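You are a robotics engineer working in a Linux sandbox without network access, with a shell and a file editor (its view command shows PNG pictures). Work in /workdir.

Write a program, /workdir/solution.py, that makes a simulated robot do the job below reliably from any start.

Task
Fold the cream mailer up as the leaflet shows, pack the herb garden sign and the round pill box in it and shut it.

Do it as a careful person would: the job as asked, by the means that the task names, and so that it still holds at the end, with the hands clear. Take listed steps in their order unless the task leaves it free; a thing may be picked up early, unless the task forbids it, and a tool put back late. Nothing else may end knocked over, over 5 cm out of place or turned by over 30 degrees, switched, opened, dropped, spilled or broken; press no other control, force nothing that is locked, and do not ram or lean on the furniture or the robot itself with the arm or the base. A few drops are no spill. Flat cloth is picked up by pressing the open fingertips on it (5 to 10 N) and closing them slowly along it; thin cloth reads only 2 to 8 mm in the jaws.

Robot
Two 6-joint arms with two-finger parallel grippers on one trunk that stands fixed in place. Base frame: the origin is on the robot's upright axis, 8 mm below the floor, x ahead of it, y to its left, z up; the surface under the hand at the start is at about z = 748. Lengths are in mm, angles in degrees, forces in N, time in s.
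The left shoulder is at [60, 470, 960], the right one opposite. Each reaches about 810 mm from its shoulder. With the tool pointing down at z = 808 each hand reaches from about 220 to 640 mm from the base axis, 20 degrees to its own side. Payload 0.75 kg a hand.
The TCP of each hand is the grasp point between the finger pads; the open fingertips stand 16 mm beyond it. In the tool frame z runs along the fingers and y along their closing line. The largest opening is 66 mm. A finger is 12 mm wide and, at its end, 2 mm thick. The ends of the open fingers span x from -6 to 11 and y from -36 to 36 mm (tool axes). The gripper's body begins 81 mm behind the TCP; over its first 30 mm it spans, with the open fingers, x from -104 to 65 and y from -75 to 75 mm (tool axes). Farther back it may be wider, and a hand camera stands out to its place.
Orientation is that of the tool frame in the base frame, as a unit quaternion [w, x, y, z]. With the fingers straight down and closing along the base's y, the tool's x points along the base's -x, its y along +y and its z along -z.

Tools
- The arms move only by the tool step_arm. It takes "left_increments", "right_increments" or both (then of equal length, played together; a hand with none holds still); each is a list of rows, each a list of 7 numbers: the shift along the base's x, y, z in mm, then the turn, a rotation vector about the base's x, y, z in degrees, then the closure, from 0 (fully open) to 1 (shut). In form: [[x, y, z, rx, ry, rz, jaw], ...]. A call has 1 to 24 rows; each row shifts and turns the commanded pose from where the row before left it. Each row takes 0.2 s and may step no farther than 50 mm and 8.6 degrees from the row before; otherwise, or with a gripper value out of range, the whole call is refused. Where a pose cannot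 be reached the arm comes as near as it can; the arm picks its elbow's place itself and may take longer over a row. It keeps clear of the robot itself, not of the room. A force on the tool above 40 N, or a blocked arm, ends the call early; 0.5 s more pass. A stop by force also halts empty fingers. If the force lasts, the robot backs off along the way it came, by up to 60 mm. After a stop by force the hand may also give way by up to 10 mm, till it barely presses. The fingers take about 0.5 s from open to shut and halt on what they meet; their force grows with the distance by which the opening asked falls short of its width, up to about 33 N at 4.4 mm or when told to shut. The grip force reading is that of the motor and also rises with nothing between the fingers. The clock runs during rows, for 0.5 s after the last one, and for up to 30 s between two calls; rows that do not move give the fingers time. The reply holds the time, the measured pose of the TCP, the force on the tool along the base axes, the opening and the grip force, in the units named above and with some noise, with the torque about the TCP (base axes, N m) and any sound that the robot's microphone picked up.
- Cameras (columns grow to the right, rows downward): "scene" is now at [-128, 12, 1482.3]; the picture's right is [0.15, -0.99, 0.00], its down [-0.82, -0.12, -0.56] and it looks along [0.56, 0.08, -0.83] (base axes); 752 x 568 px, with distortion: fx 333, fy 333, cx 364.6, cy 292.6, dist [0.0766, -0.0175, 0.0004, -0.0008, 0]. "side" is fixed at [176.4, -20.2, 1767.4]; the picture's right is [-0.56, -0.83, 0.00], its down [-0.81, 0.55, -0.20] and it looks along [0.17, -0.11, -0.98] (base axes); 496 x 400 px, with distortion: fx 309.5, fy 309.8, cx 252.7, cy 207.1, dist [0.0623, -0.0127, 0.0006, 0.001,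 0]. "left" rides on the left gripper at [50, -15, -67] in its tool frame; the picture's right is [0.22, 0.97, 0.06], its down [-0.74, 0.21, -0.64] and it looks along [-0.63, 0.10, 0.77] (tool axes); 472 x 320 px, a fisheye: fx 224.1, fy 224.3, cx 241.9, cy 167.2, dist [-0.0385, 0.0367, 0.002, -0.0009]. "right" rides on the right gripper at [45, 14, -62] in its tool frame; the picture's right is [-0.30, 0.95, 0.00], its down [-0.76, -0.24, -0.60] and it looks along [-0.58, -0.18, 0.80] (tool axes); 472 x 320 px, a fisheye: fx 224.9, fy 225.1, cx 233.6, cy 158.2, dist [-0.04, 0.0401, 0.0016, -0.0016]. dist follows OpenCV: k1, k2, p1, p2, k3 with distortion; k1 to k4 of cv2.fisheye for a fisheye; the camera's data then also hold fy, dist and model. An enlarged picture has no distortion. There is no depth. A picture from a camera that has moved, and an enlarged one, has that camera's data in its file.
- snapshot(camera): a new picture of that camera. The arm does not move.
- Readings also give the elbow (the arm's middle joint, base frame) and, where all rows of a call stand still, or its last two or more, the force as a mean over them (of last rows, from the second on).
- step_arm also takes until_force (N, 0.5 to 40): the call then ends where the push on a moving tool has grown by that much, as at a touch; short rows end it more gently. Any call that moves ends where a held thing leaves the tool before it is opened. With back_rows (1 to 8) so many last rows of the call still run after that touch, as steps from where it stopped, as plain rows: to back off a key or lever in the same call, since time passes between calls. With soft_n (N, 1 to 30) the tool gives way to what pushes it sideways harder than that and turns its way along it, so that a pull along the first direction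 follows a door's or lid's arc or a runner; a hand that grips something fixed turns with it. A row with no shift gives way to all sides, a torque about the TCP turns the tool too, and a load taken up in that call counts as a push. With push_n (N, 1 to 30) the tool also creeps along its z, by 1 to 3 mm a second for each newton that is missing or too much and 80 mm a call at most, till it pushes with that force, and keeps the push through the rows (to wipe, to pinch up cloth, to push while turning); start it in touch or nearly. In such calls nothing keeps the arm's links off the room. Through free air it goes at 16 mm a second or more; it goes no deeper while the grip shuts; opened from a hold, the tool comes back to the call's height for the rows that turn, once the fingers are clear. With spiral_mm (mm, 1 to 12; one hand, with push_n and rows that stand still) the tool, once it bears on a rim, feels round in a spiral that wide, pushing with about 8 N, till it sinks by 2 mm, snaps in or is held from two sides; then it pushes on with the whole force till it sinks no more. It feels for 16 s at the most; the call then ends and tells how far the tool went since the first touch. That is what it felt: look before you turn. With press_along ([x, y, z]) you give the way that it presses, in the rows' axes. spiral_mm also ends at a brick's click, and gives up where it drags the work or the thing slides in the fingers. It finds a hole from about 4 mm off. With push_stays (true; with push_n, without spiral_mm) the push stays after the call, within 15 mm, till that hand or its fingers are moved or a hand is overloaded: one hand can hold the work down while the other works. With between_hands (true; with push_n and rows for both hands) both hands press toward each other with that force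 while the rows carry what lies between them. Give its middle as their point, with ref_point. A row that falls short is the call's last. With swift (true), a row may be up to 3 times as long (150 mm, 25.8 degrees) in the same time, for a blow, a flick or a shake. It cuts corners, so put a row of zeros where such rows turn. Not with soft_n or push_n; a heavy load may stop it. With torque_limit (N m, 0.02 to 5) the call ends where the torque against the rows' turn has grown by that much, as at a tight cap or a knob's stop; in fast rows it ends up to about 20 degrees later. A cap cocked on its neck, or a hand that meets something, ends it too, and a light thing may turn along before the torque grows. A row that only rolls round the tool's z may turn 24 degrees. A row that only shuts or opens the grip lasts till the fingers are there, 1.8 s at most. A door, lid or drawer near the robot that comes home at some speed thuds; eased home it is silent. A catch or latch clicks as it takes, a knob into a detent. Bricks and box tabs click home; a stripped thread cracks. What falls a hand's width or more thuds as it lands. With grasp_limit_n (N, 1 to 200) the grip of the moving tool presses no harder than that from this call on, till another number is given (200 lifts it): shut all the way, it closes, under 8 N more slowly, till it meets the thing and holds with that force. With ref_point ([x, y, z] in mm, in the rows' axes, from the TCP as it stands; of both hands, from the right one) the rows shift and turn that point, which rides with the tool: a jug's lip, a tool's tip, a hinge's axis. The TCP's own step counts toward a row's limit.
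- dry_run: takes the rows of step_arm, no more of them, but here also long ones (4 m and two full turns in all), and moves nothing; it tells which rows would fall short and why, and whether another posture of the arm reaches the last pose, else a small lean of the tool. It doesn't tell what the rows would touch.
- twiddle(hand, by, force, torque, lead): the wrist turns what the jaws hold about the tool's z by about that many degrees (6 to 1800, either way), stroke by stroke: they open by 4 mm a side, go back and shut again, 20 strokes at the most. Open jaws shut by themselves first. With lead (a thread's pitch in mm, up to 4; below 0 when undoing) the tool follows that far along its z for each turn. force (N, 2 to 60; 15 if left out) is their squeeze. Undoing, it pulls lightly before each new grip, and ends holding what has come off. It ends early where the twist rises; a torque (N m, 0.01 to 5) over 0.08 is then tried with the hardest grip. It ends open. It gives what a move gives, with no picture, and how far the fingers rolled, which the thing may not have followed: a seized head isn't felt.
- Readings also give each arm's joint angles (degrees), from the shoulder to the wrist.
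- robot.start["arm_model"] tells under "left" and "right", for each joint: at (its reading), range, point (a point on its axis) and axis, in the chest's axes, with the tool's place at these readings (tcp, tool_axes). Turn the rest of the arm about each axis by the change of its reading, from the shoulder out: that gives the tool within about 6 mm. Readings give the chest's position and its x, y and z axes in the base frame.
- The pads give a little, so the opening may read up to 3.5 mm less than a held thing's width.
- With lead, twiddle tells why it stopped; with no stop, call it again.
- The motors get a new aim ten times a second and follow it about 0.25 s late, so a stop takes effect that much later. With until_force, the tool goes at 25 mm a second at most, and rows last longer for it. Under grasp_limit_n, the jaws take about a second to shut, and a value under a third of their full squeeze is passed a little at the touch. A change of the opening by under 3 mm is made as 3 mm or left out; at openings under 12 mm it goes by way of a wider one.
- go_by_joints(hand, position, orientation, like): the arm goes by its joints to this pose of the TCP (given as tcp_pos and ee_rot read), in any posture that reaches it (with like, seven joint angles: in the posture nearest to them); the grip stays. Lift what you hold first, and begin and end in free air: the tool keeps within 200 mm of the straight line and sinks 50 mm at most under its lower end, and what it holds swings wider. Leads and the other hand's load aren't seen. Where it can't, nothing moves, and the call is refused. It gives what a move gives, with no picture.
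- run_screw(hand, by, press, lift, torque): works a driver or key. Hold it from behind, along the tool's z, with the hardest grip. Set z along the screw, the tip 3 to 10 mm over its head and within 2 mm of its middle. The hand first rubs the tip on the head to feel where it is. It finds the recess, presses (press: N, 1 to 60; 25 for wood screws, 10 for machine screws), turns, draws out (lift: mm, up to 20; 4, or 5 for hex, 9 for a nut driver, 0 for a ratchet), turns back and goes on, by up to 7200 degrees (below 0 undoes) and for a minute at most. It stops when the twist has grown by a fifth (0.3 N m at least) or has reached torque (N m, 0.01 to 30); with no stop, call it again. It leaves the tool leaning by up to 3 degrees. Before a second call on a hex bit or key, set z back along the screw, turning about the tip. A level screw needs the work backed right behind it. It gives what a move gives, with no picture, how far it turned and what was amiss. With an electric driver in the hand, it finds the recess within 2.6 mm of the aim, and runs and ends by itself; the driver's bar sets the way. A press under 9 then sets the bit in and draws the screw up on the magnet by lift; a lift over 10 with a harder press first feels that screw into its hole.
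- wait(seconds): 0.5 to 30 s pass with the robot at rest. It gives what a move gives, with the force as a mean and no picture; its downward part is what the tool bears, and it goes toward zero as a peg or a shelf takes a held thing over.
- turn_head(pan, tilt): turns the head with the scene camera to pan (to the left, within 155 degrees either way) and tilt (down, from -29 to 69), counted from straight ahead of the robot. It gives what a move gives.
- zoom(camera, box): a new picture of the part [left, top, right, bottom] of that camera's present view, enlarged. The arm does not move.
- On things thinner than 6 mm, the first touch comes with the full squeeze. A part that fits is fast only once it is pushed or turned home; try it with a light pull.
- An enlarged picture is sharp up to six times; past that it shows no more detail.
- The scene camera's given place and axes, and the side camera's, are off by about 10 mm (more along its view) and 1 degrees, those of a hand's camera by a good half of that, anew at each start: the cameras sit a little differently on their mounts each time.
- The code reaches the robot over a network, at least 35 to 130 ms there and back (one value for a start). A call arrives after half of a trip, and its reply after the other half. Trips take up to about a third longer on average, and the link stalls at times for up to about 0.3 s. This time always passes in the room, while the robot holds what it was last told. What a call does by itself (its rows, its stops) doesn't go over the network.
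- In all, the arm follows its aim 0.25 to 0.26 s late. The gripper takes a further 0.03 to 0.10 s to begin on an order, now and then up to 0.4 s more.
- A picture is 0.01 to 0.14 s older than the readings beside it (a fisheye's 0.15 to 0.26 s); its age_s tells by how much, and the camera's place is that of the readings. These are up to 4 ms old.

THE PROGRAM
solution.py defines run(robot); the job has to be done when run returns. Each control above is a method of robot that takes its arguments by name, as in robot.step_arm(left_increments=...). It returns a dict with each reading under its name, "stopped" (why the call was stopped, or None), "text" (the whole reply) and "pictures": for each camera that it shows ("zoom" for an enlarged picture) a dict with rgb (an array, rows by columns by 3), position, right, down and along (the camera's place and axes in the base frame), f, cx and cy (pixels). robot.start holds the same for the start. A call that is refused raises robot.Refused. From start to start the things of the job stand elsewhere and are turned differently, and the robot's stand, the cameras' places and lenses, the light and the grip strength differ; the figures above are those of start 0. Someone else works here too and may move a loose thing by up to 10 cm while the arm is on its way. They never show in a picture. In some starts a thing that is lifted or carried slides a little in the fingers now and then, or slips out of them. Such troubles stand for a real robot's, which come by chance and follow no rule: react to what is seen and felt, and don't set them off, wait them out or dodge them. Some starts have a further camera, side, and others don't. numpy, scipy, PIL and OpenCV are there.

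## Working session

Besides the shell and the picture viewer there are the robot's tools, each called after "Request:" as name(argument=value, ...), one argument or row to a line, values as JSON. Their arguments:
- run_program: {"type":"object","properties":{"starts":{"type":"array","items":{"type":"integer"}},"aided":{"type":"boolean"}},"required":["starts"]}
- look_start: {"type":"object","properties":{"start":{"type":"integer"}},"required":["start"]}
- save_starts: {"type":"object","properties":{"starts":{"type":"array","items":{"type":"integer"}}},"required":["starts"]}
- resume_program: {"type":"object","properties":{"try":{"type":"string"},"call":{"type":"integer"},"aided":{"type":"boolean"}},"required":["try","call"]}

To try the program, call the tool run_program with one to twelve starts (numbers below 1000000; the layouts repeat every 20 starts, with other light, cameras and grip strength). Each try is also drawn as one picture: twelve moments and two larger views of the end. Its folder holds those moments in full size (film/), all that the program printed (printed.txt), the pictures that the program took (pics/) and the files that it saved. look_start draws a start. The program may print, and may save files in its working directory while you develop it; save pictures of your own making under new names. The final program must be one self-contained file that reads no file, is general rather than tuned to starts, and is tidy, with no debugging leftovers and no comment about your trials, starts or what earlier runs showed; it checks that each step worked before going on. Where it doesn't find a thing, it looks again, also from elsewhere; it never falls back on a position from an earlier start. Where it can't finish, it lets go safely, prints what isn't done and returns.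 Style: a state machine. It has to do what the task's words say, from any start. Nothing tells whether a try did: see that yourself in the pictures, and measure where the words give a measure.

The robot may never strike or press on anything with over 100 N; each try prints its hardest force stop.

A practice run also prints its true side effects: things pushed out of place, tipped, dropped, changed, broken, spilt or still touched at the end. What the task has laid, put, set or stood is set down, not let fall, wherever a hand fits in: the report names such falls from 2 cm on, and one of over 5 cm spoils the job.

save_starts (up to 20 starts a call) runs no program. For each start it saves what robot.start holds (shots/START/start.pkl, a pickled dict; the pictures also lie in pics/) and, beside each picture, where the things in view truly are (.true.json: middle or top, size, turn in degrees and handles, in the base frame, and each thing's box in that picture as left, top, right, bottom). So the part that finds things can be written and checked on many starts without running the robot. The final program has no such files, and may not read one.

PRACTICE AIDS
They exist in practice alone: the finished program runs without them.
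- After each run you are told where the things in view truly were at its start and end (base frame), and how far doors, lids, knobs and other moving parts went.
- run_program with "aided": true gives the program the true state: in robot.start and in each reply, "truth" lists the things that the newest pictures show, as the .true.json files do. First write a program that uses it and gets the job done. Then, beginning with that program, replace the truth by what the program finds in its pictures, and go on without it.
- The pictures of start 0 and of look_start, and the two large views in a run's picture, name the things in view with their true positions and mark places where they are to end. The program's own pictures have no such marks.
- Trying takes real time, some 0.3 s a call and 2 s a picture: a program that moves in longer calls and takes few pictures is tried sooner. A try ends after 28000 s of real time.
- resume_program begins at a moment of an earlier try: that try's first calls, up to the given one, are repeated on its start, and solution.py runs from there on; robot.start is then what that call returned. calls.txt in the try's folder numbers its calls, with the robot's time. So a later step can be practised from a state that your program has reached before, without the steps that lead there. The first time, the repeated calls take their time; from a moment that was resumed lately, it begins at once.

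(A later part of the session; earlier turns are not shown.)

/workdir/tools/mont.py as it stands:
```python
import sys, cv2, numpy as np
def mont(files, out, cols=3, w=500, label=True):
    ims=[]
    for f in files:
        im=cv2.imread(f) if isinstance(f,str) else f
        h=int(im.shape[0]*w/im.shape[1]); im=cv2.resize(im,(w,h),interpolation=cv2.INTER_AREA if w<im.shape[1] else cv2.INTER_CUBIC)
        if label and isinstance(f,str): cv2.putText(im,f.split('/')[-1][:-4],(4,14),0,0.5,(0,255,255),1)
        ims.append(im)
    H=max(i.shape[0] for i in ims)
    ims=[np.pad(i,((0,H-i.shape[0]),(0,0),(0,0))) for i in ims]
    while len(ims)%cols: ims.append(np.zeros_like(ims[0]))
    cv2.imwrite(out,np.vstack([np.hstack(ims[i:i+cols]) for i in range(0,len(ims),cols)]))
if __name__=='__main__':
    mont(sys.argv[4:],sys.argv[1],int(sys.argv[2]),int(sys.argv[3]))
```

Request:
run_program(
  starts=[240,241,242,243,245,246,248,249],
)

```text
start 240: the program ran to its end; ended at 648 s after 379 calls; force stops 0; side effects: none; picture: runs/087_start240/film.png
truly, at the start (base frame, mm): cream mailer middle [312.0, -114.0, 749.0], turned -87.0 degrees; herb garden sign middle [484.0, -354.0, 756.0], turned -8.0 degrees; cream mailer inside top [316.0, -114.0, 751.0], turned -87.0 degrees; round pill box middle [296.0, 233.0, 756.0], turned -1.0 degrees; cream mailer left inner wall middle [302.0, 72.0, 749.0], turned to 0.0 degrees (shut 90.0, open 0.0); cream mailer left wall top middle [304.0, 39.0, 749.0], turned to 0.0 degrees (shut 90.0, open 0.0); cream mailer left outer wall middle [306.0, 5.0, 749.0], turned to -0.0 degrees (shut 90.0, open 0.0); cream mailer left back ear middle [389.0, -1.0, 749.0], turned to 0.0 degrees (shut 90.0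, open 0.0); cream mailer right outer wall middle [318.0, -233.0, 749.0], turned to -0.0 degrees (shut 90.0, open 0.0); cream mailer right wall top middle [319.0, -267.0, 749.0], turned to 0.0 degrees (shut 90.0, open 0.0); cream mailer right inner wall middle [321.0, -300.0, 749.0], turned to 0.0 degrees (shut 90.0, open 0.0); cream mailer right back ear middle [400.0, -218.0, 749.0], turned to 0.0 degrees (shut 90.0, open 0.0); cream mailer left front ear middle [223.0, -10.0, 749.0], turned to -0.0 degrees (shut 90.0, open 0.0); cream mailer right front ear middle [234.0, -227.0, 749.0], turned to -0.0 degrees (shut 90.0, open 0.0); cream mailer left lid wing middle [474.0, -6.0, 749.0], turned to 0.0 degrees (shut 90.0, open 0.0); cream mailer back wall middle [396.0, -110.0, 749.0], turned to -0.0 degrees (shut 90.0, open 0.0)
truly, at the end (base frame, mm): cream mailer middle [392.0, -30.0, 750.0], turned -92.0 degrees; herb garden sign middle [398.0, -64.0, 759.0], turned 1.0 degrees; cream mailer inside top [396.0, -30.0, 751.0], turned -92.0 degrees; round pill box middle [398.0, -1.0, 759.0], turned -84.0 degrees; cream mailer right wall top middle [389.0, -115.0, 810.0], turned to 93.1 degrees (shut 90.0, open 0.0); cream mailer right outer wall middle [388.0, -118.0, 780.0], turned to 89.6 degrees (shut 90.0, open 0.0); cream mailer left wall top middle [394.0, 55.0, 810.0], turned to 94.9 degrees (shut 90.0, open 0.0); cream mailer right lid wing middle [390.0, -107.0, 786.0], turned to 89.4 degrees (shut 90.0, open 0.0); cream mailer right inner wall middle [389.0, -111.0, 780.0], turned to 86.2 degrees (shut 90.0, open 0.0); cream mailer right front ear middle [358.0, -114.0, 779.0], turned to 89.5 degrees (shut 90.0, open 0.0); cream mailer right back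 ear middle [418.0, -116.0, 778.0], turned to 89.5 degrees (shut 90.0, open 0.0); cream mailer left outer wall middle [395.0, 58.0, 780.0], turned to 89.6 degrees (shut 90.0, open 0.0); cream mailer left front ear middle [364.0, 56.0, 779.0], turned to 89.5 degrees (shut 90.0, open 0.0); cream mailer left inner wall middle [394.0, 52.0, 780.0], turned to 85.5 degrees (shut 90.0, open 0.0); cream mailer left lid wing middle [395.0, 46.0, 786.0], turned to 91.3 degrees (shut 90.0, open 0.0); cream mailer left back ear middle [424.0, 54.0, 778.0], turned to 89.5 degrees (shut 90.0, open 0.0)
truly, parts that move: cream mailer left inner wall turns from 90 (shut) to 0 (open) degrees: 0 at the start, 0 to 108.9 on the way, 85.5 at the end; cream mailer left wall top turns from 90 (shut) to 0 (open) degrees: 0 at the start, -0.4 to 99.3 on the way, 94.9 at the end; cream mailer left outer wall turns from 90 (shut) to 0 (open) degrees: -0 at the start, -2.8 to 90.5 on the way, 89.6 at the end; cream mailer left back ear turns from 90 (shut) to 0 (open) degrees: 0 at the start, -9.4 to 169.8 on the way, 89.5 at the end; cream mailer right outer wall turns from 90 (shut) to 0 (open) degrees: -0 at the start, -0 to 93.2 on the way, 89.6 at the end; cream mailer right wall top turns from 90 (shut) to 0 (open) degrees: 0 at the start, 0 to 99 on the way, 93.1 at the end; cream mailer right inner wall turns from 90 (shut) to 0 (open) degrees: 0 at the start, 0 to 109.4 on the way, 86.2 at the end; cream mailer right back ear turns from 90 (shut) to 0 (open) degrees: 0 at the start, -9.4 to 165.6 on the way, 89.5 at the end
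The mailer is folded, packed and shut.

start 241: the program ran to its end; ended at 718 s after 402 calls; force stops 0; side effects: none; picture: runs/087_start241/film.png
truly, at the start (base frame, mm): cream mailer middle [327.0, 98.0, 747.0], turned -82.0 degrees; herb garden sign middle [393.0, -237.0, 754.0], turned 133.0 degrees; cream mailer inside top [331.0, 99.0, 749.0], turned -82.0 degrees; round pill box middle [349.0, 385.0, 754.0], turned -35.0 degrees; cream mailer left back ear middle [394.0, 217.0, 747.0], turned to 0.0 degrees (shut 90.0, open 0.0); cream mailer left wall top middle [305.0, 249.0, 747.0], turned to 0.0 degrees (shut 90.0, open 0.0); cream mailer left lid wing middle [479.0, 220.0, 747.0], turned to 0.0 degrees (shut 90.0, open 0.0); cream mailer left inner wall middle [301.0, 282.0, 747.0], turned to 0.0 degrees (shut 90.0, open 0.0); cream mailer left outer wall middle [310.0, 216.0, 747.0], turned to -0.0 degrees (shut 90.0, open 0.0); cream mailer back wall middle [411.0, 110.0, 747.0], turned to -0.0 degrees (shut 90.0, open 0.0); cream mailer lid middle [493.0, 122.0, 747.0], turned to -0.0 degrees (shut 90.0, open 0.0); cream mailer left front ear middle [229.0, 194.0, 747.0], turned to -0.0 degrees (shut 90.0, open 0.0); cream mailer right front ear middle [260.0, -21.0, 747.0], turned to -0.0 degrees (shut 90.0, open 0.0); cream mailer right outer wall middle [343.0, -20.0, 747.0], turned to -0.0 degrees (shut 90.0, open 0.0); cream mailer right wall top middle [348.0, -53.0, 747.0], turned to 0.0 degrees (shut 90.0, open 0.0); cream mailer right inner wall middle [353.0, -86.0, 747.0], turned to 0.0 degrees (shut 90.0, open 0.0)
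truly, at the end (base frame, mm): cream mailer middle [393.0, -27.0, 747.0], turned -89.0 degrees; herb garden sign middle [397.0, -56.0, 757.0], turned -179.0 degrees; cream mailer inside top [397.0, -27.0, 749.0], turned -89.0 degrees; round pill box middle [400.0, 5.0, 757.0], turned -116.0 degrees; cream mailer right wall top middle [394.0, -112.0, 808.0], turned to 93.5 degrees (shut 90.0, open 0.0); cream mailer left wall top middle [392.0, 58.0, 808.0], turned to 92.9 degrees (shut 90.0, open 0.0); cream mailer right outer wall middle [394.0, -115.0, 778.0], turned to 89.6 degrees (shut 90.0, open 0.0); cream mailer left outer wall middle [392.0, 62.0, 778.0], turned to 89.6 degrees (shut 90.0, open 0.0); cream mailer right front ear middle [363.0, -112.0, 777.0], turned to 89.5 degrees (shut 90.0, open 0.0); cream mailer left front ear middle [362.0, 58.0, 777.0], turned to 89.5 degrees (shut 90.0, open 0.0); cream mailer right inner wall middle [394.0, -108.0, 778.0], turned to 85.8 degrees (shut 90.0, open 0.0); cream mailer right lid wing middle [395.0, -103.0, 784.0], turned to 91.0 degrees (shut 90.0, open 0.0); cream mailer left inner wall middle [392.0, 54.0, 778.0], turned to 86.4 degrees (shut 90.0, open 0.0); cream mailer right back ear middle [424.0, -112.0, 776.0], turned to 89.5 degrees (shut 90.0, open 0.0); cream mailer left lid wing middle [393.0, 50.0, 784.0], turned to 91.5 degrees (shut 90.0, open 0.0); cream mailer left back ear middle [422.0, 59.0, 776.0], turned to 89.5 degrees (shut 90.0, open 0.0)
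truly, parts that move: cream mailer left back ear turns from 90 (shut) to 0 (open) degrees: 0 at the start, -10.1 to 170.2 on the way, 89.5 at the end; cream mailer left wall top turns from 90 (shut) to 0 (open) degrees: 0 at the start, -0.3 to 99.6 on the way, 92.9 at the end; cream mailer left lid wing turns from 90 (shut) to 0 (open) degrees: 0 at the start, -0.1 to 172 on the way, 91.5 at the end; cream mailer left inner wall turns from 90 (shut) to 0 (open) degrees: 0 at the start, 0 to 109.7 on the way, 86.4 at the end; cream mailer left outer wall turns from 90 (shut) to 0 (open) degrees: -0 at the start, -3.7 to 90.4 on the way, 89.6 at the end; cream mailer back wall turns from 90 (shut) to 0 (open) degrees: -0 at the start, -0 to 142.8 on the way, 91.2 at the end; cream mailer lid turns from 90 (shut) to 0 (open) degrees: -0 at the start, -1.8 to 91.3 on the way, 91.3 at the end; cream mailer left front ear turns from 90 (shut) to 0 (open) degrees: -0 at the start, -5.1 to 160.9 on the way, 89.5 at the end
The mailer is folded, packed and shut.

start 242: the program ran to its end; ended at 715 s after 414 calls; force stops 0; side effects: none; picture: runs/087_start242/film.png
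truly, at the start (base frame, mm): cream mailer middle [334.0, -67.0, 738.0], turned -89.0 degrees; herb garden sign middle [341.0, 222.0, 745.0], turned 158.0 degrees; cream mailer inside top [338.0, -67.0, 740.0], turned -89.0 degrees; round pill box middle [309.0, -355.0, 745.0], turned -82.0 degrees; cream mailer left outer wall middle [332.0, 52.0, 738.0], turned to -0.0 degrees (shut 90.0, open 0.0); cream mailer left wall top middle [331.0, 86.0, 738.0], turned to 0.0 degrees (shut 90.0, open 0.0); cream mailer left back ear middle [415.0, 43.0, 738.0], turned to 0.0 degrees (shut 90.0, open 0.0); cream mailer left inner wall middle [331.0, 119.0, 738.0], turned to 0.0 degrees (shut 90.0, open 0.0); cream mailer left front ear middle [249.0, 40.0, 738.0], turned to -0.0 degrees (shut 90.0, open 0.0); cream mailer back wall middle [419.0, -65.0, 738.0], turned to -0.0 degrees (shut 90.0, open 0.0); cream mailer left lid wing middle [500.0, 36.0, 738.0], turned to 0.0 degrees (shut 90.0, open 0.0); cream mailer front wall middle [250.0, -68.0, 738.0], turned to 0.0 degrees (shut 90.0, open 0.0); cream mailer right inner wall middle [337.0, -253.0, 738.0], turned to 0.0 degrees (shut 90.0, open 0.0); cream mailer right wall top middle [337.0, -220.0, 738.0], turned to 0.0 degrees (shut 90.0, open 0.0); cream mailer right outer wall middle [336.0, -186.0, 738.0], turned to -0.0 degrees (shut 90.0, open 0.0); cream mailer right back ear middle [419.0, -174.0, 738.0], turned to 0.0 degrees (shut 90.0, open 0.0)
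truly, at the end (base frame, mm): cream mailer middle [396.0, -33.0, 738.0], turned -85.0 degrees; herb garden sign middle [400.0, 0.0, 748.0], turned 3.0 degrees; cream mailer inside top [399.0, -32.0, 740.0], turned -85.0 degrees; round pill box middle [404.0, -63.0, 748.0], turned 3.0 degrees; cream mailer right wall top middle [403.0, -117.0, 799.0], turned to 93.5 degrees (shut 90.0, open 0.0); cream mailer left wall top middle [388.0, 52.0, 799.0], turned to 93.1 degrees (shut 90.0, open 0.0); cream mailer right outer wall middle [404.0, -121.0, 769.0], turned to 89.6 degrees (shut 90.0, open 0.0); cream mailer right front ear middle [373.0, -120.0, 768.0], turned to 89.5 degrees (shut 90.0, open 0.0); cream mailer right inner wall middle [403.0, -114.0, 769.0], turned to 85.9 degrees (shut 90.0, open 0.0); cream mailer right lid wing middle [403.0, -108.0, 775.0], turned to 92.2 degrees (shut 90.0, open 0.0); cream mailer right back ear middle [433.0, -115.0, 767.0], turned to 89.5 degrees (shut 90.0, open 0.0); cream mailer left outer wall middle [387.0, 56.0, 769.0], turned to 89.6 degrees (shut 90.0, open 0.0); cream mailer left back ear middle [417.0, 55.0, 767.0], turned to 89.5 degrees (shut 90.0, open 0.0); cream mailer left inner wall middle [388.0, 48.0, 769.0], turned to 86.3 degrees (shut 90.0, open 0.0); cream mailer left front ear middle [357.0, 49.0, 768.0], turned to 89.5 degrees (shut 90.0, open 0.0); cream mailer left lid wing middle [389.0, 44.0, 775.0], turned to 90.6 degrees (shut 90.0, open 0.0)
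truly, parts that move: cream mailer left outer wall turns from 90 (shut) to 0 (open) degrees: -0 at the start, -2.1 to 90.4 on the way, 89.6 at the end; cream mailer left wall top turns from 90 (shut) to 0 (open) degrees: 0 at the start, -0.3 to 99.3 on the way, 93.1 at the end; cream mailer left back ear turns from 90 (shut) to 0 (open) degrees: 0 at the start, -9.5 to 169 on the way, 89.5 at the end; cream mailer left inner wall turns from 90 (shut) to 0 (open) degrees: 0 at the start, 0 to 109.4 on the way, 86.3 at the end; cream mailer left front ear turns from 90 (shut) to 0 (open) degrees: -0 at the start, -5.3 to 163.8 on the way, 89.5 at the end; cream mailer back wall turns from 90 (shut) to 0 (open) degrees: -0 at the start, -0 to 142.6 on the way, 91.2 at the end; cream mailer left lid wing turns from 90 (shut) to 0 (open) degrees: 0 at the start, 0 to 172 on the way, 90.6 at the end; cream mailer front wall turns from 90 (shut) to 0 (open) degrees: 0 at the start, 0 to 140.7 on the way, 89.2 at the end
Could not fold the back wall up: the herb garden sign is not in the fingers.
The mailer is folded, packed and shut.

start 243: the program ran to its end; ended at 705 s after 394 calls; force stops 0; side effects: none; picture: runs/087_start243/film.png
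truly, at the start (base frame, mm): cream mailer middle [374.0, 68.0, 744.0], turned -78.0 degrees; herb garden sign middle [464.0, -240.0, 751.0], turned -119.0 degrees; cream mailer inside top [378.0, 69.0, 745.0], turned -78.0 degrees; round pill box middle [532.0, 322.0, 751.0], turned 115.0 degrees; cream mailer left inner wall middle [335.0, 250.0, 744.0], turned to 0.0 degrees (shut 90.0, open 0.0); cream mailer left wall top middle [342.0, 217.0, 744.0], turned to 0.0 degrees (shut 90.0, open 0.0); cream mailer left outer wall middle [349.0, 184.0, 744.0], turned to -0.0 degrees (shut 90.0, open 0.0); cream mailer left back ear middle [433.0, 191.0, 744.0], turned to 0.0 degrees (shut 90.0, open 0.0); cream mailer right front ear middle [316.0, -56.0, 744.0], turned to -0.0 degrees (shut 90.0, open 0.0); cream mailer right inner wall middle [413.0, -114.0, 744.0], turned to 0.0 degrees (shut 90.0, open 0.0); cream mailer right wall top middle [406.0, -82.0, 744.0], turned to 0.0 degrees (shut 90.0, open 0.0); cream mailer left front ear middle [270.0, 157.0, 744.0], turned to -0.0 degrees (shut 90.0, open 0.0); cream mailer right outer wall middle [399.0, -49.0, 744.0], turned to -0.0 degrees (shut 90.0, open 0.0); cream mailer left lid wing middle [518.0, 200.0, 744.0], turned to 0.0 degrees (shut 90.0, open 0.0); cream mailer back wall middle [457.0, 85.0, 744.0], turned to -0.0 degrees (shut 90.0, open 0.0); cream mailer front wall middle [292.0, 50.0, 744.0], turned to 0.0 degrees (shut 90.0, open 0.0)
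truly, at the end (base frame, mm): cream mailer middle [406.0, -28.0, 744.0], turned -89.0 degrees; herb garden sign middle [412.0, -60.0, 754.0], turned 1.0 degrees; round pill box middle [417.0, 5.0, 754.0], turned 37.0 degrees; cream mailer right wall top middle [408.0, -113.0, 804.0], turned to 93.6 degrees (shut 90.0, open 0.0); cream mailer left wall top middle [405.0, 58.0, 804.0], turned to 93.6 degrees (shut 90.0, open 0.0); cream mailer right outer wall middle [408.0, -116.0, 774.0], turned to 89.6 degrees (shut 90.0, open 0.0); cream mailer right front ear middle [377.0, -113.0, 773.0], turned to 89.5 degrees (shut 90.0, open 0.0); cream mailer left outer wall middle [405.0, 61.0, 774.0], turned to 89.6 degrees (shut 90.0, open 0.0); cream mailer left front ear middle [375.0, 57.0, 773.0], turned to 89.5 degrees (shut 90.0, open 0.0); cream mailer right inner wall middle [408.0, -109.0, 774.0], turned to 85.7 degrees (shut 90.0, open 0.0); cream mailer right lid wing middle [409.0, -104.0, 780.0], turned to 90.7 degrees (shut 90.0, open 0.0); cream mailer left inner wall middle [405.0, 54.0, 774.0], turned to 85.7 degrees (shut 90.0, open 0.0); cream mailer left lid wing middle [406.0, 49.0, 780.0], turned to 90.4 degrees (shut 90.0, open 0.0); cream mailer right back ear middle [437.0, -112.0, 772.0], turned to 89.5 degrees (shut 90.0, open 0.0); cream mailer left back ear middle [435.0, 58.0, 772.0], turned to 89.5 degrees (shut 90.0, open 0.0); cream mailer lid middle [407.0, -28.0, 802.0], turned to 91.3 degrees (shut 90.0, open 0.0)
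truly, parts that move: cream mailer left inner wall turns from 90 (shut) to 0 (open) degrees: 0 at the start, 0 to 110.2 on the way, 85.7 at the end; cream mailer left wall top turns from 90 (shut) to 0 (open) degrees: 0 at the start, -0.3 to 97.9 on the way, 93.6 at the end; cream mailer left outer wall turns from 90 (shut) to 0 (open) degrees: -0 at the start, -3.1 to 90.4 on the way, 89.6 at the end; cream mailer left back ear turns from 90 (shut) to 0 (open) degrees: 0 at the start, -10.2 to 170.8 on the way, 89.5 at the end; cream mailer right front ear turns from 90 (shut) to 0 (open) degrees: -0 at the start, -7.1 to 165.1 on the way, 89.5 at the end; cream mailer right inner wall turns from 90 (shut) to 0 (open) degrees: 0 at the start, 0 to 108.6 on the way, 85.7 at the end; cream mailer right wall top turns from 90 (shut) to 0 (open) degrees: 0 at the start, 0 to 98.4 on the way, 93.6 at the end; cream mailer left front ear turns from 90 (shut) to 0 (open) degrees: -0 at the start, -7.1 to 163.4 on the way, 89.5 at the end
The mailer is folded, packed and shut.

start 245: the program ran to its end; ended at 773 s after 446 calls; force stops 0; side effects: none; picture: runs/087_start245/film.png
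truly, at the start (base frame, mm): cream mailer middle [348.0, 54.0, 742.0], turned -86.0 degrees; herb garden sign middle [432.0, -274.0, 748.0], turned 37.0 degrees; cream mailer inside top [352.0, 54.0, 744.0], turned -86.0 degrees; round pill box middle [316.0, 391.0, 750.0], turned 17.0 degrees; cream mailer right wall top middle [358.0, -99.0, 742.0], turned to 0.0 degrees (shut 90.0, open 0.0); cream mailer right inner wall middle [361.0, -132.0, 742.0], turned to 0.0 degrees (shut 90.0, open 0.0); cream mailer right outer wall middle [356.0, -65.0, 742.0], turned to -0.0 degrees (shut 90.0, open 0.0); cream mailer right front ear middle [272.0, -60.0, 742.0], turned to -0.0 degrees (shut 90.0, open 0.0); cream mailer right back ear middle [438.0, -49.0, 742.0], turned to 0.0 degrees (shut 90.0, open 0.0); cream mailer front wall middle [264.0, 48.0, 742.0], turned to -0.0 degrees (shut 90.0, open 0.0); cream mailer back wall middle [432.0, 60.0, 742.0], turned to -0.0 degrees (shut 90.0, open 0.0); cream mailer right lid wing middle [522.0, -34.0, 742.0], turned to 0.0 degrees (shut 90.0, open 0.0); cream mailer left inner wall middle [335.0, 240.0, 742.0], turned to 0.0 degrees (shut 90.0, open 0.0); cream mailer left back ear middle [423.0, 168.0, 742.0], turned to 0.0 degrees (shut 90.0, open 0.0); cream mailer left wall top middle [337.0, 206.0, 742.0], turned to 0.0 degrees (shut 90.0, open 0.0); cream mailer left lid wing middle [508.0, 165.0, 742.0], turned to 0.0 degrees (shut 90.0, open 0.0)
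truly, at the end (base frame, mm): cream mailer middle [390.0, -20.0, 742.0], turned -89.0 degrees; herb garden sign middle [396.0, -51.0, 751.0], turned -180.0 degrees; cream mailer inside top [394.0, -20.0, 744.0], turned -89.0 degrees; round pill box middle [394.0, 11.0, 753.0], turned -62.0 degrees; cream mailer left wall top middle [389.0, 65.0, 803.0], turned to 93.8 degrees (shut 90.0, open 0.0); cream mailer right wall top middle [392.0, -105.0, 803.0], turned to 93.6 degrees (shut 90.0, open 0.0); cream mailer left outer wall middle [389.0, 68.0, 773.0], turned to 89.6 degrees (shut 90.0, open 0.0); cream mailer right outer wall middle [392.0, -109.0, 773.0], turned to 89.6 degrees (shut 90.0, open 0.0); cream mailer left front ear middle [358.0, 64.0, 772.0], turned to 89.5 degrees (shut 90.0, open 0.0); cream mailer left lid wing middle [390.0, 57.0, 779.0], turned to 89.1 degrees (shut 90.0, open 0.0); cream mailer left inner wall middle [389.0, 61.0, 773.0], turned to 85.6 degrees (shut 90.0, open 0.0); cream mailer left back ear middle [419.0, 65.0, 771.0], turned to 89.5 degrees (shut 90.0, open 0.0); cream mailer right front ear middle [361.0, -106.0, 772.0], turned to 89.5 degrees (shut 90.0, open 0.0); cream mailer right inner wall middle [391.0, -102.0, 773.0], turned to 85.7 degrees (shut 90.0, open 0.0); cream mailer right lid wing middle [393.0, -97.0, 779.0], turned to 90.8 degrees (shut 90.0, open 0.0); cream mailer right back ear middle [421.0, -105.0, 771.0], turned to 89.5 degrees (shut 90.0, open 0.0)
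truly, parts that move: cream mailer right wall top turns from 90 (shut) to 0 (open) degrees: 0 at the start, -0.2 to 99 on the way, 93.6 at the end; cream mailer right inner wall turns from 90 (shut) to 0 (open) degrees: 0 at the start, 0 to 109.9 on the way, 85.7 at the end; cream mailer right outer wall turns from 90 (shut) to 0 (open) degrees: -0 at the start, -0.7 to 93.9 on the way, 89.6 at the end; cream mailer right front ear turns from 90 (shut) to 0 (open) degrees: -0 at the start, -6.2 to 165.2 on the way, 89.5 at the end; cream mailer right back ear turns from 90 (shut) to 0 (open) degrees: 0 at the start, -10.6 to 168.3 on the way, 89.5 at the end; cream mailer front wall turns from 90 (shut) to 0 (open) degrees: -0 at the start, -0 to 141.4 on the way, 89.4 at the end; cream mailer back wall turns from 90 (shut) to 0 (open) degrees: -0 at the start, -0 to 143 on the way, 91 at the end; cream mailer right lid wing turns from 90 (shut) to 0 (open) degrees: 0 at the start, -2.4 to 172 on the way, 90.8 at the end
Could not fold the back wall up: the herb garden sign is not in the fingers.
Could not shut the lid: the lid is not shut.
The mailer is folded, packed and shut.

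start 246: the program ran to its end; ended at 660 s after 365 calls; force stops 0; side effects: none; picture: runs/087_start246/film.png
truly, at the start (base frame, mm): cream mailer middle [364.0, 24.0, 747.0], turned -91.0 degrees; herb garden sign middle [541.0, -395.0, 753.0], turned -17.0 degrees; cream mailer inside top [368.0, 24.0, 748.0], turned -91.0 degrees; round pill box middle [308.0, 338.0, 753.0], turned 50.0 degrees; cream mailer right wall top middle [362.0, -129.0, 747.0], turned to 0.0 degrees (shut 90.0, open 0.0); cream mailer right outer wall middle [362.0, -95.0, 747.0], turned to -0.0 degrees (shut 90.0, open 0.0); cream mailer right inner wall middle [361.0, -162.0, 747.0], turned to 0.0 degrees (shut 90.0, open 0.0); cream mailer right front ear middle [279.0, -84.0, 747.0], turned to -0.0 degrees (shut 90.0, open 0.0); cream mailer right back ear middle [446.0, -86.0, 747.0], turned to 0.0 degrees (shut 90.0, open 0.0); cream mailer front wall middle [280.0, 25.0, 747.0], turned to 0.0 degrees (shut 90.0, open 0.0); cream mailer left front ear middle [283.0, 134.0, 747.0], turned to -0.0 degrees (shut 90.0, open 0.0); cream mailer left wall top middle [366.0, 177.0, 747.0], turned to 0.0 degrees (shut 90.0, open 0.0); cream mailer left outer wall middle [366.0, 143.0, 747.0], turned to -0.0 degrees (shut 90.0, open 0.0); cream mailer left inner wall middle [367.0, 210.0, 747.0], turned to 0.0 degrees (shut 90.0, open 0.0); cream mailer back wall middle [449.0, 23.0, 747.0], turned to -0.0 degrees (shut 90.0, open 0.0); cream mailer right lid wing middle [530.0, -78.0, 747.0], turned to 0.0 degrees (shut 90.0, open 0.0)
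truly, at the end (base frame, mm): cream mailer middle [390.0, -28.0, 747.0], turned -88.0 degrees; herb garden sign middle [396.0, -58.0, 756.0], turned 2.0 degrees; cream mailer inside top [394.0, -27.0, 748.0], turned -88.0 degrees; round pill box middle [393.0, 4.0, 756.0], turned -68.0 degrees; cream mailer right wall top middle [392.0, -113.0, 807.0], turned to 93.6 degrees (shut 90.0, open 0.0); cream mailer left wall top middle [387.0, 58.0, 807.0], turned to 93.6 degrees (shut 90.0, open 0.0); cream mailer right outer wall middle [392.0, -116.0, 777.0], turned to 89.6 degrees (shut 90.0, open 0.0); cream mailer right front ear middle [361.0, -114.0, 776.0], turned to 89.5 degrees (shut 90.0, open 0.0); cream mailer left outer wall middle [387.0, 61.0, 777.0], turned to 89.6 degrees (shut 90.0, open 0.0); cream mailer right inner wall middle [392.0, -109.0, 777.0], turned to 85.7 degrees (shut 90.0, open 0.0); cream mailer right lid wing middle [393.0, -104.0, 783.0], turned to 91.3 degrees (shut 90.0, open 0.0); cream mailer right back ear middle [422.0, -112.0, 775.0], turned to 89.5 degrees (shut 90.0, open 0.0); cream mailer left front ear middle [357.0, 57.0, 776.0], turned to 89.5 degrees (shut 90.0, open 0.0); cream mailer left inner wall middle [387.0, 54.0, 777.0], turned to 85.7 degrees (shut 90.0, open 0.0); cream mailer left back ear middle [417.0, 58.0, 775.0], turned to 89.5 degrees (shut 90.0, open 0.0); cream mailer left lid wing middle [388.0, 49.0, 783.0], turned to 91.5 degrees (shut 90.0, open 0.0)
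truly, parts that move: cream mailer right wall top turns from 90 (shut) to 0 (open) degrees: 0 at the start, 0 to 98.8 on the way, 93.6 at the end; cream mailer right outer wall turns from 90 (shut) to 0 (open) degrees: -0 at the start, -0 to 93.1 on the way, 89.6 at the end; cream mailer right inner wall turns from 90 (shut) to 0 (open) degrees: 0 at the start, 0 to 109.5 on the way, 85.7 at the end; cream mailer right front ear turns from 90 (shut) to 0 (open) degrees: -0 at the start, -6.2 to 165.1 on the way, 89.5 at the end; cream mailer right back ear turns from 90 (shut) to 0 (open) degrees: 0 at the start, -9.3 to 167.2 on the way, 89.5 at the end; cream mailer front wall turns from 90 (shut) to 0 (open) degrees: 0 at the start, 0 to 141.3 on the way, 89.2 at the end; cream mailer left front ear turns from 90 (shut) to 0 (open) degrees: -0 at the start, -6.2 to 163 on the way, 89.5 at the end; cream mailer left wall top turns from 90 (shut) to 0 (open) degrees: 0 at the start, -0.3 to 99.1 on the way, 93.6 at the end
The mailer is folded, packed and shut.

start 248: the program ran to its end; ended at 699 s after 409 calls; force stops 0; side effects: none; picture: runs/087_start248/film.png
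truly, at the start (base frame, mm): cream mailer middle [330.0, 90.0, 740.0], turned -78.0 degrees; herb garden sign middle [333.0, -326.0, 747.0], turned -92.0 degrees; cream mailer inside top [334.0, 91.0, 741.0], turned -78.0 degrees; round pill box middle [467.0, 314.0, 747.0], turned 60.0 degrees; cream mailer left back ear middle [389.0, 214.0, 740.0], turned to 0.0 degrees (shut 90.0, open 0.0); cream mailer left outer wall middle [305.0, 207.0, 740.0], turned to -0.0 degrees (shut 90.0, open 0.0); cream mailer back wall middle [413.0, 108.0, 740.0], turned to -0.0 degrees (shut 90.0, open 0.0); cream mailer left wall top middle [298.0, 240.0, 740.0], turned to 0.0 degrees (shut 90.0, open 0.0); cream mailer left lid wing middle [473.0, 223.0, 740.0], turned to 0.0 degrees (shut 90.0, open 0.0); cream mailer left inner wall middle [291.0, 272.0, 740.0], turned to 0.0 degrees (shut 90.0, open 0.0); cream mailer right front ear middle [272.0, -34.0, 740.0], turned to -0.0 degrees (shut 90.0, open 0.0); cream mailer lid middle [494.0, 126.0, 740.0], turned to -0.0 degrees (shut 90.0, open 0.0); cream mailer left front ear middle [226.0, 179.0, 740.0], turned to -0.0 degrees (shut 90.0, open 0.0); cream mailer right wall top middle [363.0, -59.0, 740.0], turned to 0.0 degrees (shut 90.0, open 0.0); cream mailer right inner wall middle [370.0, -92.0, 740.0], turned to 0.0 degrees (shut 90.0, open 0.0); cream mailer right outer wall middle [355.0, -26.0, 740.0], turned to -0.0 degrees (shut 90.0, open 0.0)
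truly, at the end (base frame, mm): cream mailer middle [392.0, -28.0, 740.0], turned -90.0 degrees; herb garden sign middle [398.0, -59.0, 750.0], turned 0.0 degrees; round pill box middle [397.0, 4.0, 750.0], turned -23.0 degrees; cream mailer right wall top middle [392.0, -113.0, 801.0], turned to 93.6 degrees (shut 90.0, open 0.0); cream mailer left wall top middle [392.0, 57.0, 801.0], turned to 89.7 degrees (shut 90.0, open 0.0); cream mailer right outer wall middle [392.0, -116.0, 771.0], turned to 89.6 degrees (shut 90.0, open 0.0); cream mailer left outer wall middle [392.0, 61.0, 771.0], turned to 89.5 degrees (shut 90.0, open 0.0); cream mailer right front ear middle [361.0, -113.0, 769.0], turned to 89.5 degrees (shut 90.0, open 0.0); cream mailer right inner wall middle [392.0, -109.0, 771.0], turned to 85.8 degrees (shut 90.0, open 0.0); cream mailer left front ear middle [361.0, 57.0, 769.0], turned to 89.5 degrees (shut 90.0, open 0.0); cream mailer right lid wing middle [393.0, -104.0, 776.0], turned to 91.5 degrees (shut 90.0, open 0.0); cream mailer right back ear middle [422.0, -113.0, 769.0], turned to 89.5 degrees (shut 90.0, open 0.0); cream mailer left inner wall middle [392.0, 54.0, 771.0], turned to 89.7 degrees (shut 90.0, open 0.0); cream mailer left lid wing middle [393.0, 48.0, 776.0], turned to 91.7 degrees (shut 90.0, open 0.0); cream mailer left back ear middle [421.0, 57.0, 769.0], turned to 89.5 degrees (shut 90.0, open 0.0); cream mailer lid middle [392.0, -28.0, 799.0], turned to 91.3 degrees (shut 90.0, open 0.0)
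truly, parts that move: cream mailer left back ear turns from 90 (shut) to 0 (open) degrees: 0 at the start, -9.9 to 169.1 on the way, 89.5 at the end; cream mailer left outer wall turns from 90 (shut) to 0 (open) degrees: -0 at the start, -5 to 90.4 on the way, 89.5 at the end; cream mailer back wall turns from 90 (shut) to 0 (open) degrees: -0 at the start, -0 to 142.7 on the way, 91.2 at the end; cream mailer left wall top turns from 90 (shut) to 0 (open) degrees: 0 at the start, -0.3 to 99.3 on the way, 89.7 at the end; cream mailer left lid wing turns from 90 (shut) to 0 (open) degrees: 0 at the start, 0 to 172 on the way, 91.7 at the end; cream mailer left inner wall turns from 90 (shut) to 0 (open) degrees: 0 at the start, 0 to 109.3 on the way, 89.7 at the end; cream mailer right front ear turns from 90 (shut) to 0 (open) degrees: -0 at the start, -5.5 to 163.5 on the way, 89.5 at the end; cream mailer lid turns from 90 (shut) to 0 (open) degrees: -0 at the start, -2.1 to 91.3 on the way, 91.3 at the end
The mailer is folded, packed and shut.

start 249: the program ran to its end; ended at 709 s after 403 calls; force stops 0; side effects: none; picture: runs/087_start249/film.png
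truly, at the start (base frame, mm): cream mailer middle [368.0, -142.0, 751.0], turned -110.0 degrees; herb garden sign middle [341.0, -405.0, 758.0], turned -99.0 degrees; cream mailer inside top [371.0, -143.0, 753.0], turned -110.0 degrees; round pill box middle [490.0, 153.0, 759.0], turned -146.0 degrees; cream mailer right inner wall middle [304.0, -317.0, 751.0], turned to 0.0 degrees (shut 90.0, open 0.0); cream mailer right wall top middle [316.0, -286.0, 751.0], turned to 0.0 degrees (shut 90.0, open 0.0); cream mailer right back ear middle [409.0, -273.0, 751.0], turned to 0.0 degrees (shut 90.0, open 0.0); cream mailer right outer wall middle [327.0, -254.0, 751.0], turned to -0.0 degrees (shut 90.0, open 0.0); cream mailer right lid wing middle [492.0, -293.0, 751.0], turned to 0.0 degrees (shut 90.0, open 0.0); cream mailer left front ear middle [326.0, -12.0, 751.0], turned to -0.0 degrees (shut 90.0, open 0.0); cream mailer right front ear middle [252.0, -216.0, 751.0], turned to -0.0 degrees (shut 90.0, open 0.0); cream mailer back wall middle [447.0, -171.0, 751.0], turned to -0.0 degrees (shut 90.0, open 0.0); cream mailer left wall top middle [419.0, 2.0, 751.0], turned to 0.0 degrees (shut 90.0, open 0.0); cream mailer left outer wall middle [408.0, -30.0, 751.0], turned to -0.0 degrees (shut 90.0, open 0.0); cream mailer left inner wall middle [431.0, 33.0, 751.0], turned to 0.0 degrees (shut 90.0, open 0.0); cream mailer front wall middle [288.0, -114.0, 751.0], turned to 0.0 degrees (shut 90.0, open 0.0)
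truly, at the end (base frame, mm): cream mailer middle [390.0, -23.0, 751.0], turned -92.0 degrees; herb garden sign middle [393.0, -57.0, 761.0], turned -1.0 degrees; cream mailer inside top [394.0, -23.0, 753.0], turned -92.0 degrees; round pill box middle [396.0, 7.0, 762.0], turned -169.0 degrees; cream mailer right wall top middle [387.0, -108.0, 812.0], turned to 93.6 degrees (shut 90.0, open 0.0); cream mailer left wall top middle [393.0, 62.0, 812.0], turned to 93.8 degrees (shut 90.0, open 0.0); cream mailer right outer wall middle [387.0, -111.0, 782.0], turned to 89.6 degrees (shut 90.0, open 0.0); cream mailer left outer wall middle [394.0, 66.0, 782.0], turned to 89.6 degrees (shut 90.0, open 0.0); cream mailer right front ear middle [356.0, -107.0, 781.0], turned to 89.5 degrees (shut 90.0, open 0.0); cream mailer right inner wall middle [387.0, -104.0, 782.0], turned to 85.7 degrees (shut 90.0, open 0.0); cream mailer right lid wing middle [388.0, -100.0, 788.0], turned to 89.9 degrees (shut 90.0, open 0.0); cream mailer right back ear middle [417.0, -109.0, 780.0], turned to 89.5 degrees (shut 90.0, open 0.0); cream mailer left front ear middle [363.0, 63.0, 781.0], turned to 89.5 degrees (shut 90.0, open 0.0); cream mailer left inner wall middle [393.0, 58.0, 782.0], turned to 85.6 degrees (shut 90.0, open 0.0); cream mailer left lid wing middle [394.0, 53.0, 788.0], turned to 91.6 degrees (shut 90.0, open 0.0); cream mailer left back ear middle [423.0, 61.0, 780.0], turned to 89.5 degrees (shut 90.0, open 0.0)
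truly, parts that move: cream mailer right inner wall turns from 90 (shut) to 0 (open) degrees: 0 at the start, 0 to 110.7 on the way, 85.7 at the end; cream mailer right wall top turns from 90 (shut) to 0 (open) degrees: 0 at the start, 0 to 98.4 on the way, 93.6 at the end; cream mailer right back ear turns from 90 (shut) to 0 (open) degrees: 0 at the start, -9.2 to 168.3 on the way, 89.5 at the end; cream mailer right outer wall turns from 90 (shut) to 0 (open) degrees: -0 at the start, -0 to 93.4 on the way, 89.6 at the end; cream mailer right lid wing turns from 90 (shut) to 0 (open) degrees: 0 at the start, -1.8 to 171.7 on the way, 89.9 at the end; cream mailer left front ear turns from 90 (shut) to 0 (open) degrees: -0 at the start, -5.5 to 161.9 on the way, 89.5 at the end; cream mailer right front ear turns from 90 (shut) to 0 (open) degrees: -0 at the start, -5.5 to 163.3 on the way, 89.5 at the end; cream mailer back wall turns from 90 (shut) to 0 (open) degrees: -0 at the start, -0 to 142.5 on the way, 91.2 at the end
The mailer is folded, packed and shut.
```

```bash
cd /workdir
F=""; for s in 240 241 242 243 245 246 248 249; do F="$F $(ls runs/087_start$s/pics/*_zoom.png | tail -1)"; done; G=$(ls runs/087_start245/pics/*_zoom.png | tail -5 | head -4); python3 tools/mont.py tmp/ends.png 4 330 $F $G; cmp solution.py old/final086.py && echo same; grep -nE "open\(|truth|pickle|import " solution.py; head -20 solution.py
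```

```text
same
1:import re
2:from collections import namedtuple
3:from contextlib import suppress
5:import numpy as np
6:import cv2
7:from scipy.spatial.transform import Rotation
8:from scipy import ndimage
import re
from collections import namedtuple
from contextlib import suppress

import numpy as np
import cv2
from scipy.spatial.transform import Rotation
from scipy import ndimage

HANDS = ("left", "right")
SIDE = {"left": 1, "right": -1}
UPPER_ARM, FOREARM, WRIST_TO_TCP, UPPER_BEND = 305.9, 300.0, 199.8, 11.3
EX, EY, EZ = np.eye(3)


def vec(*a):
    return np.array(a, float)


def unit(v):
```

View /workdir/tmp/ends.png

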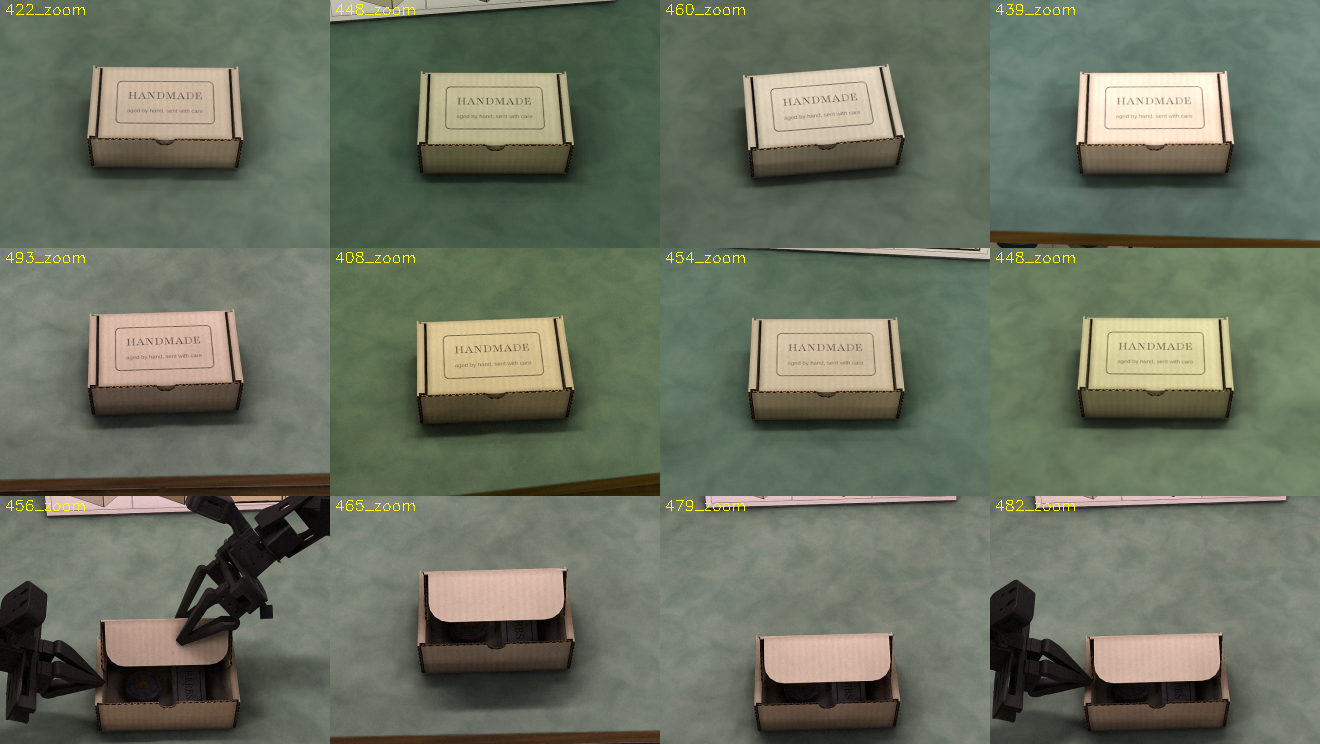

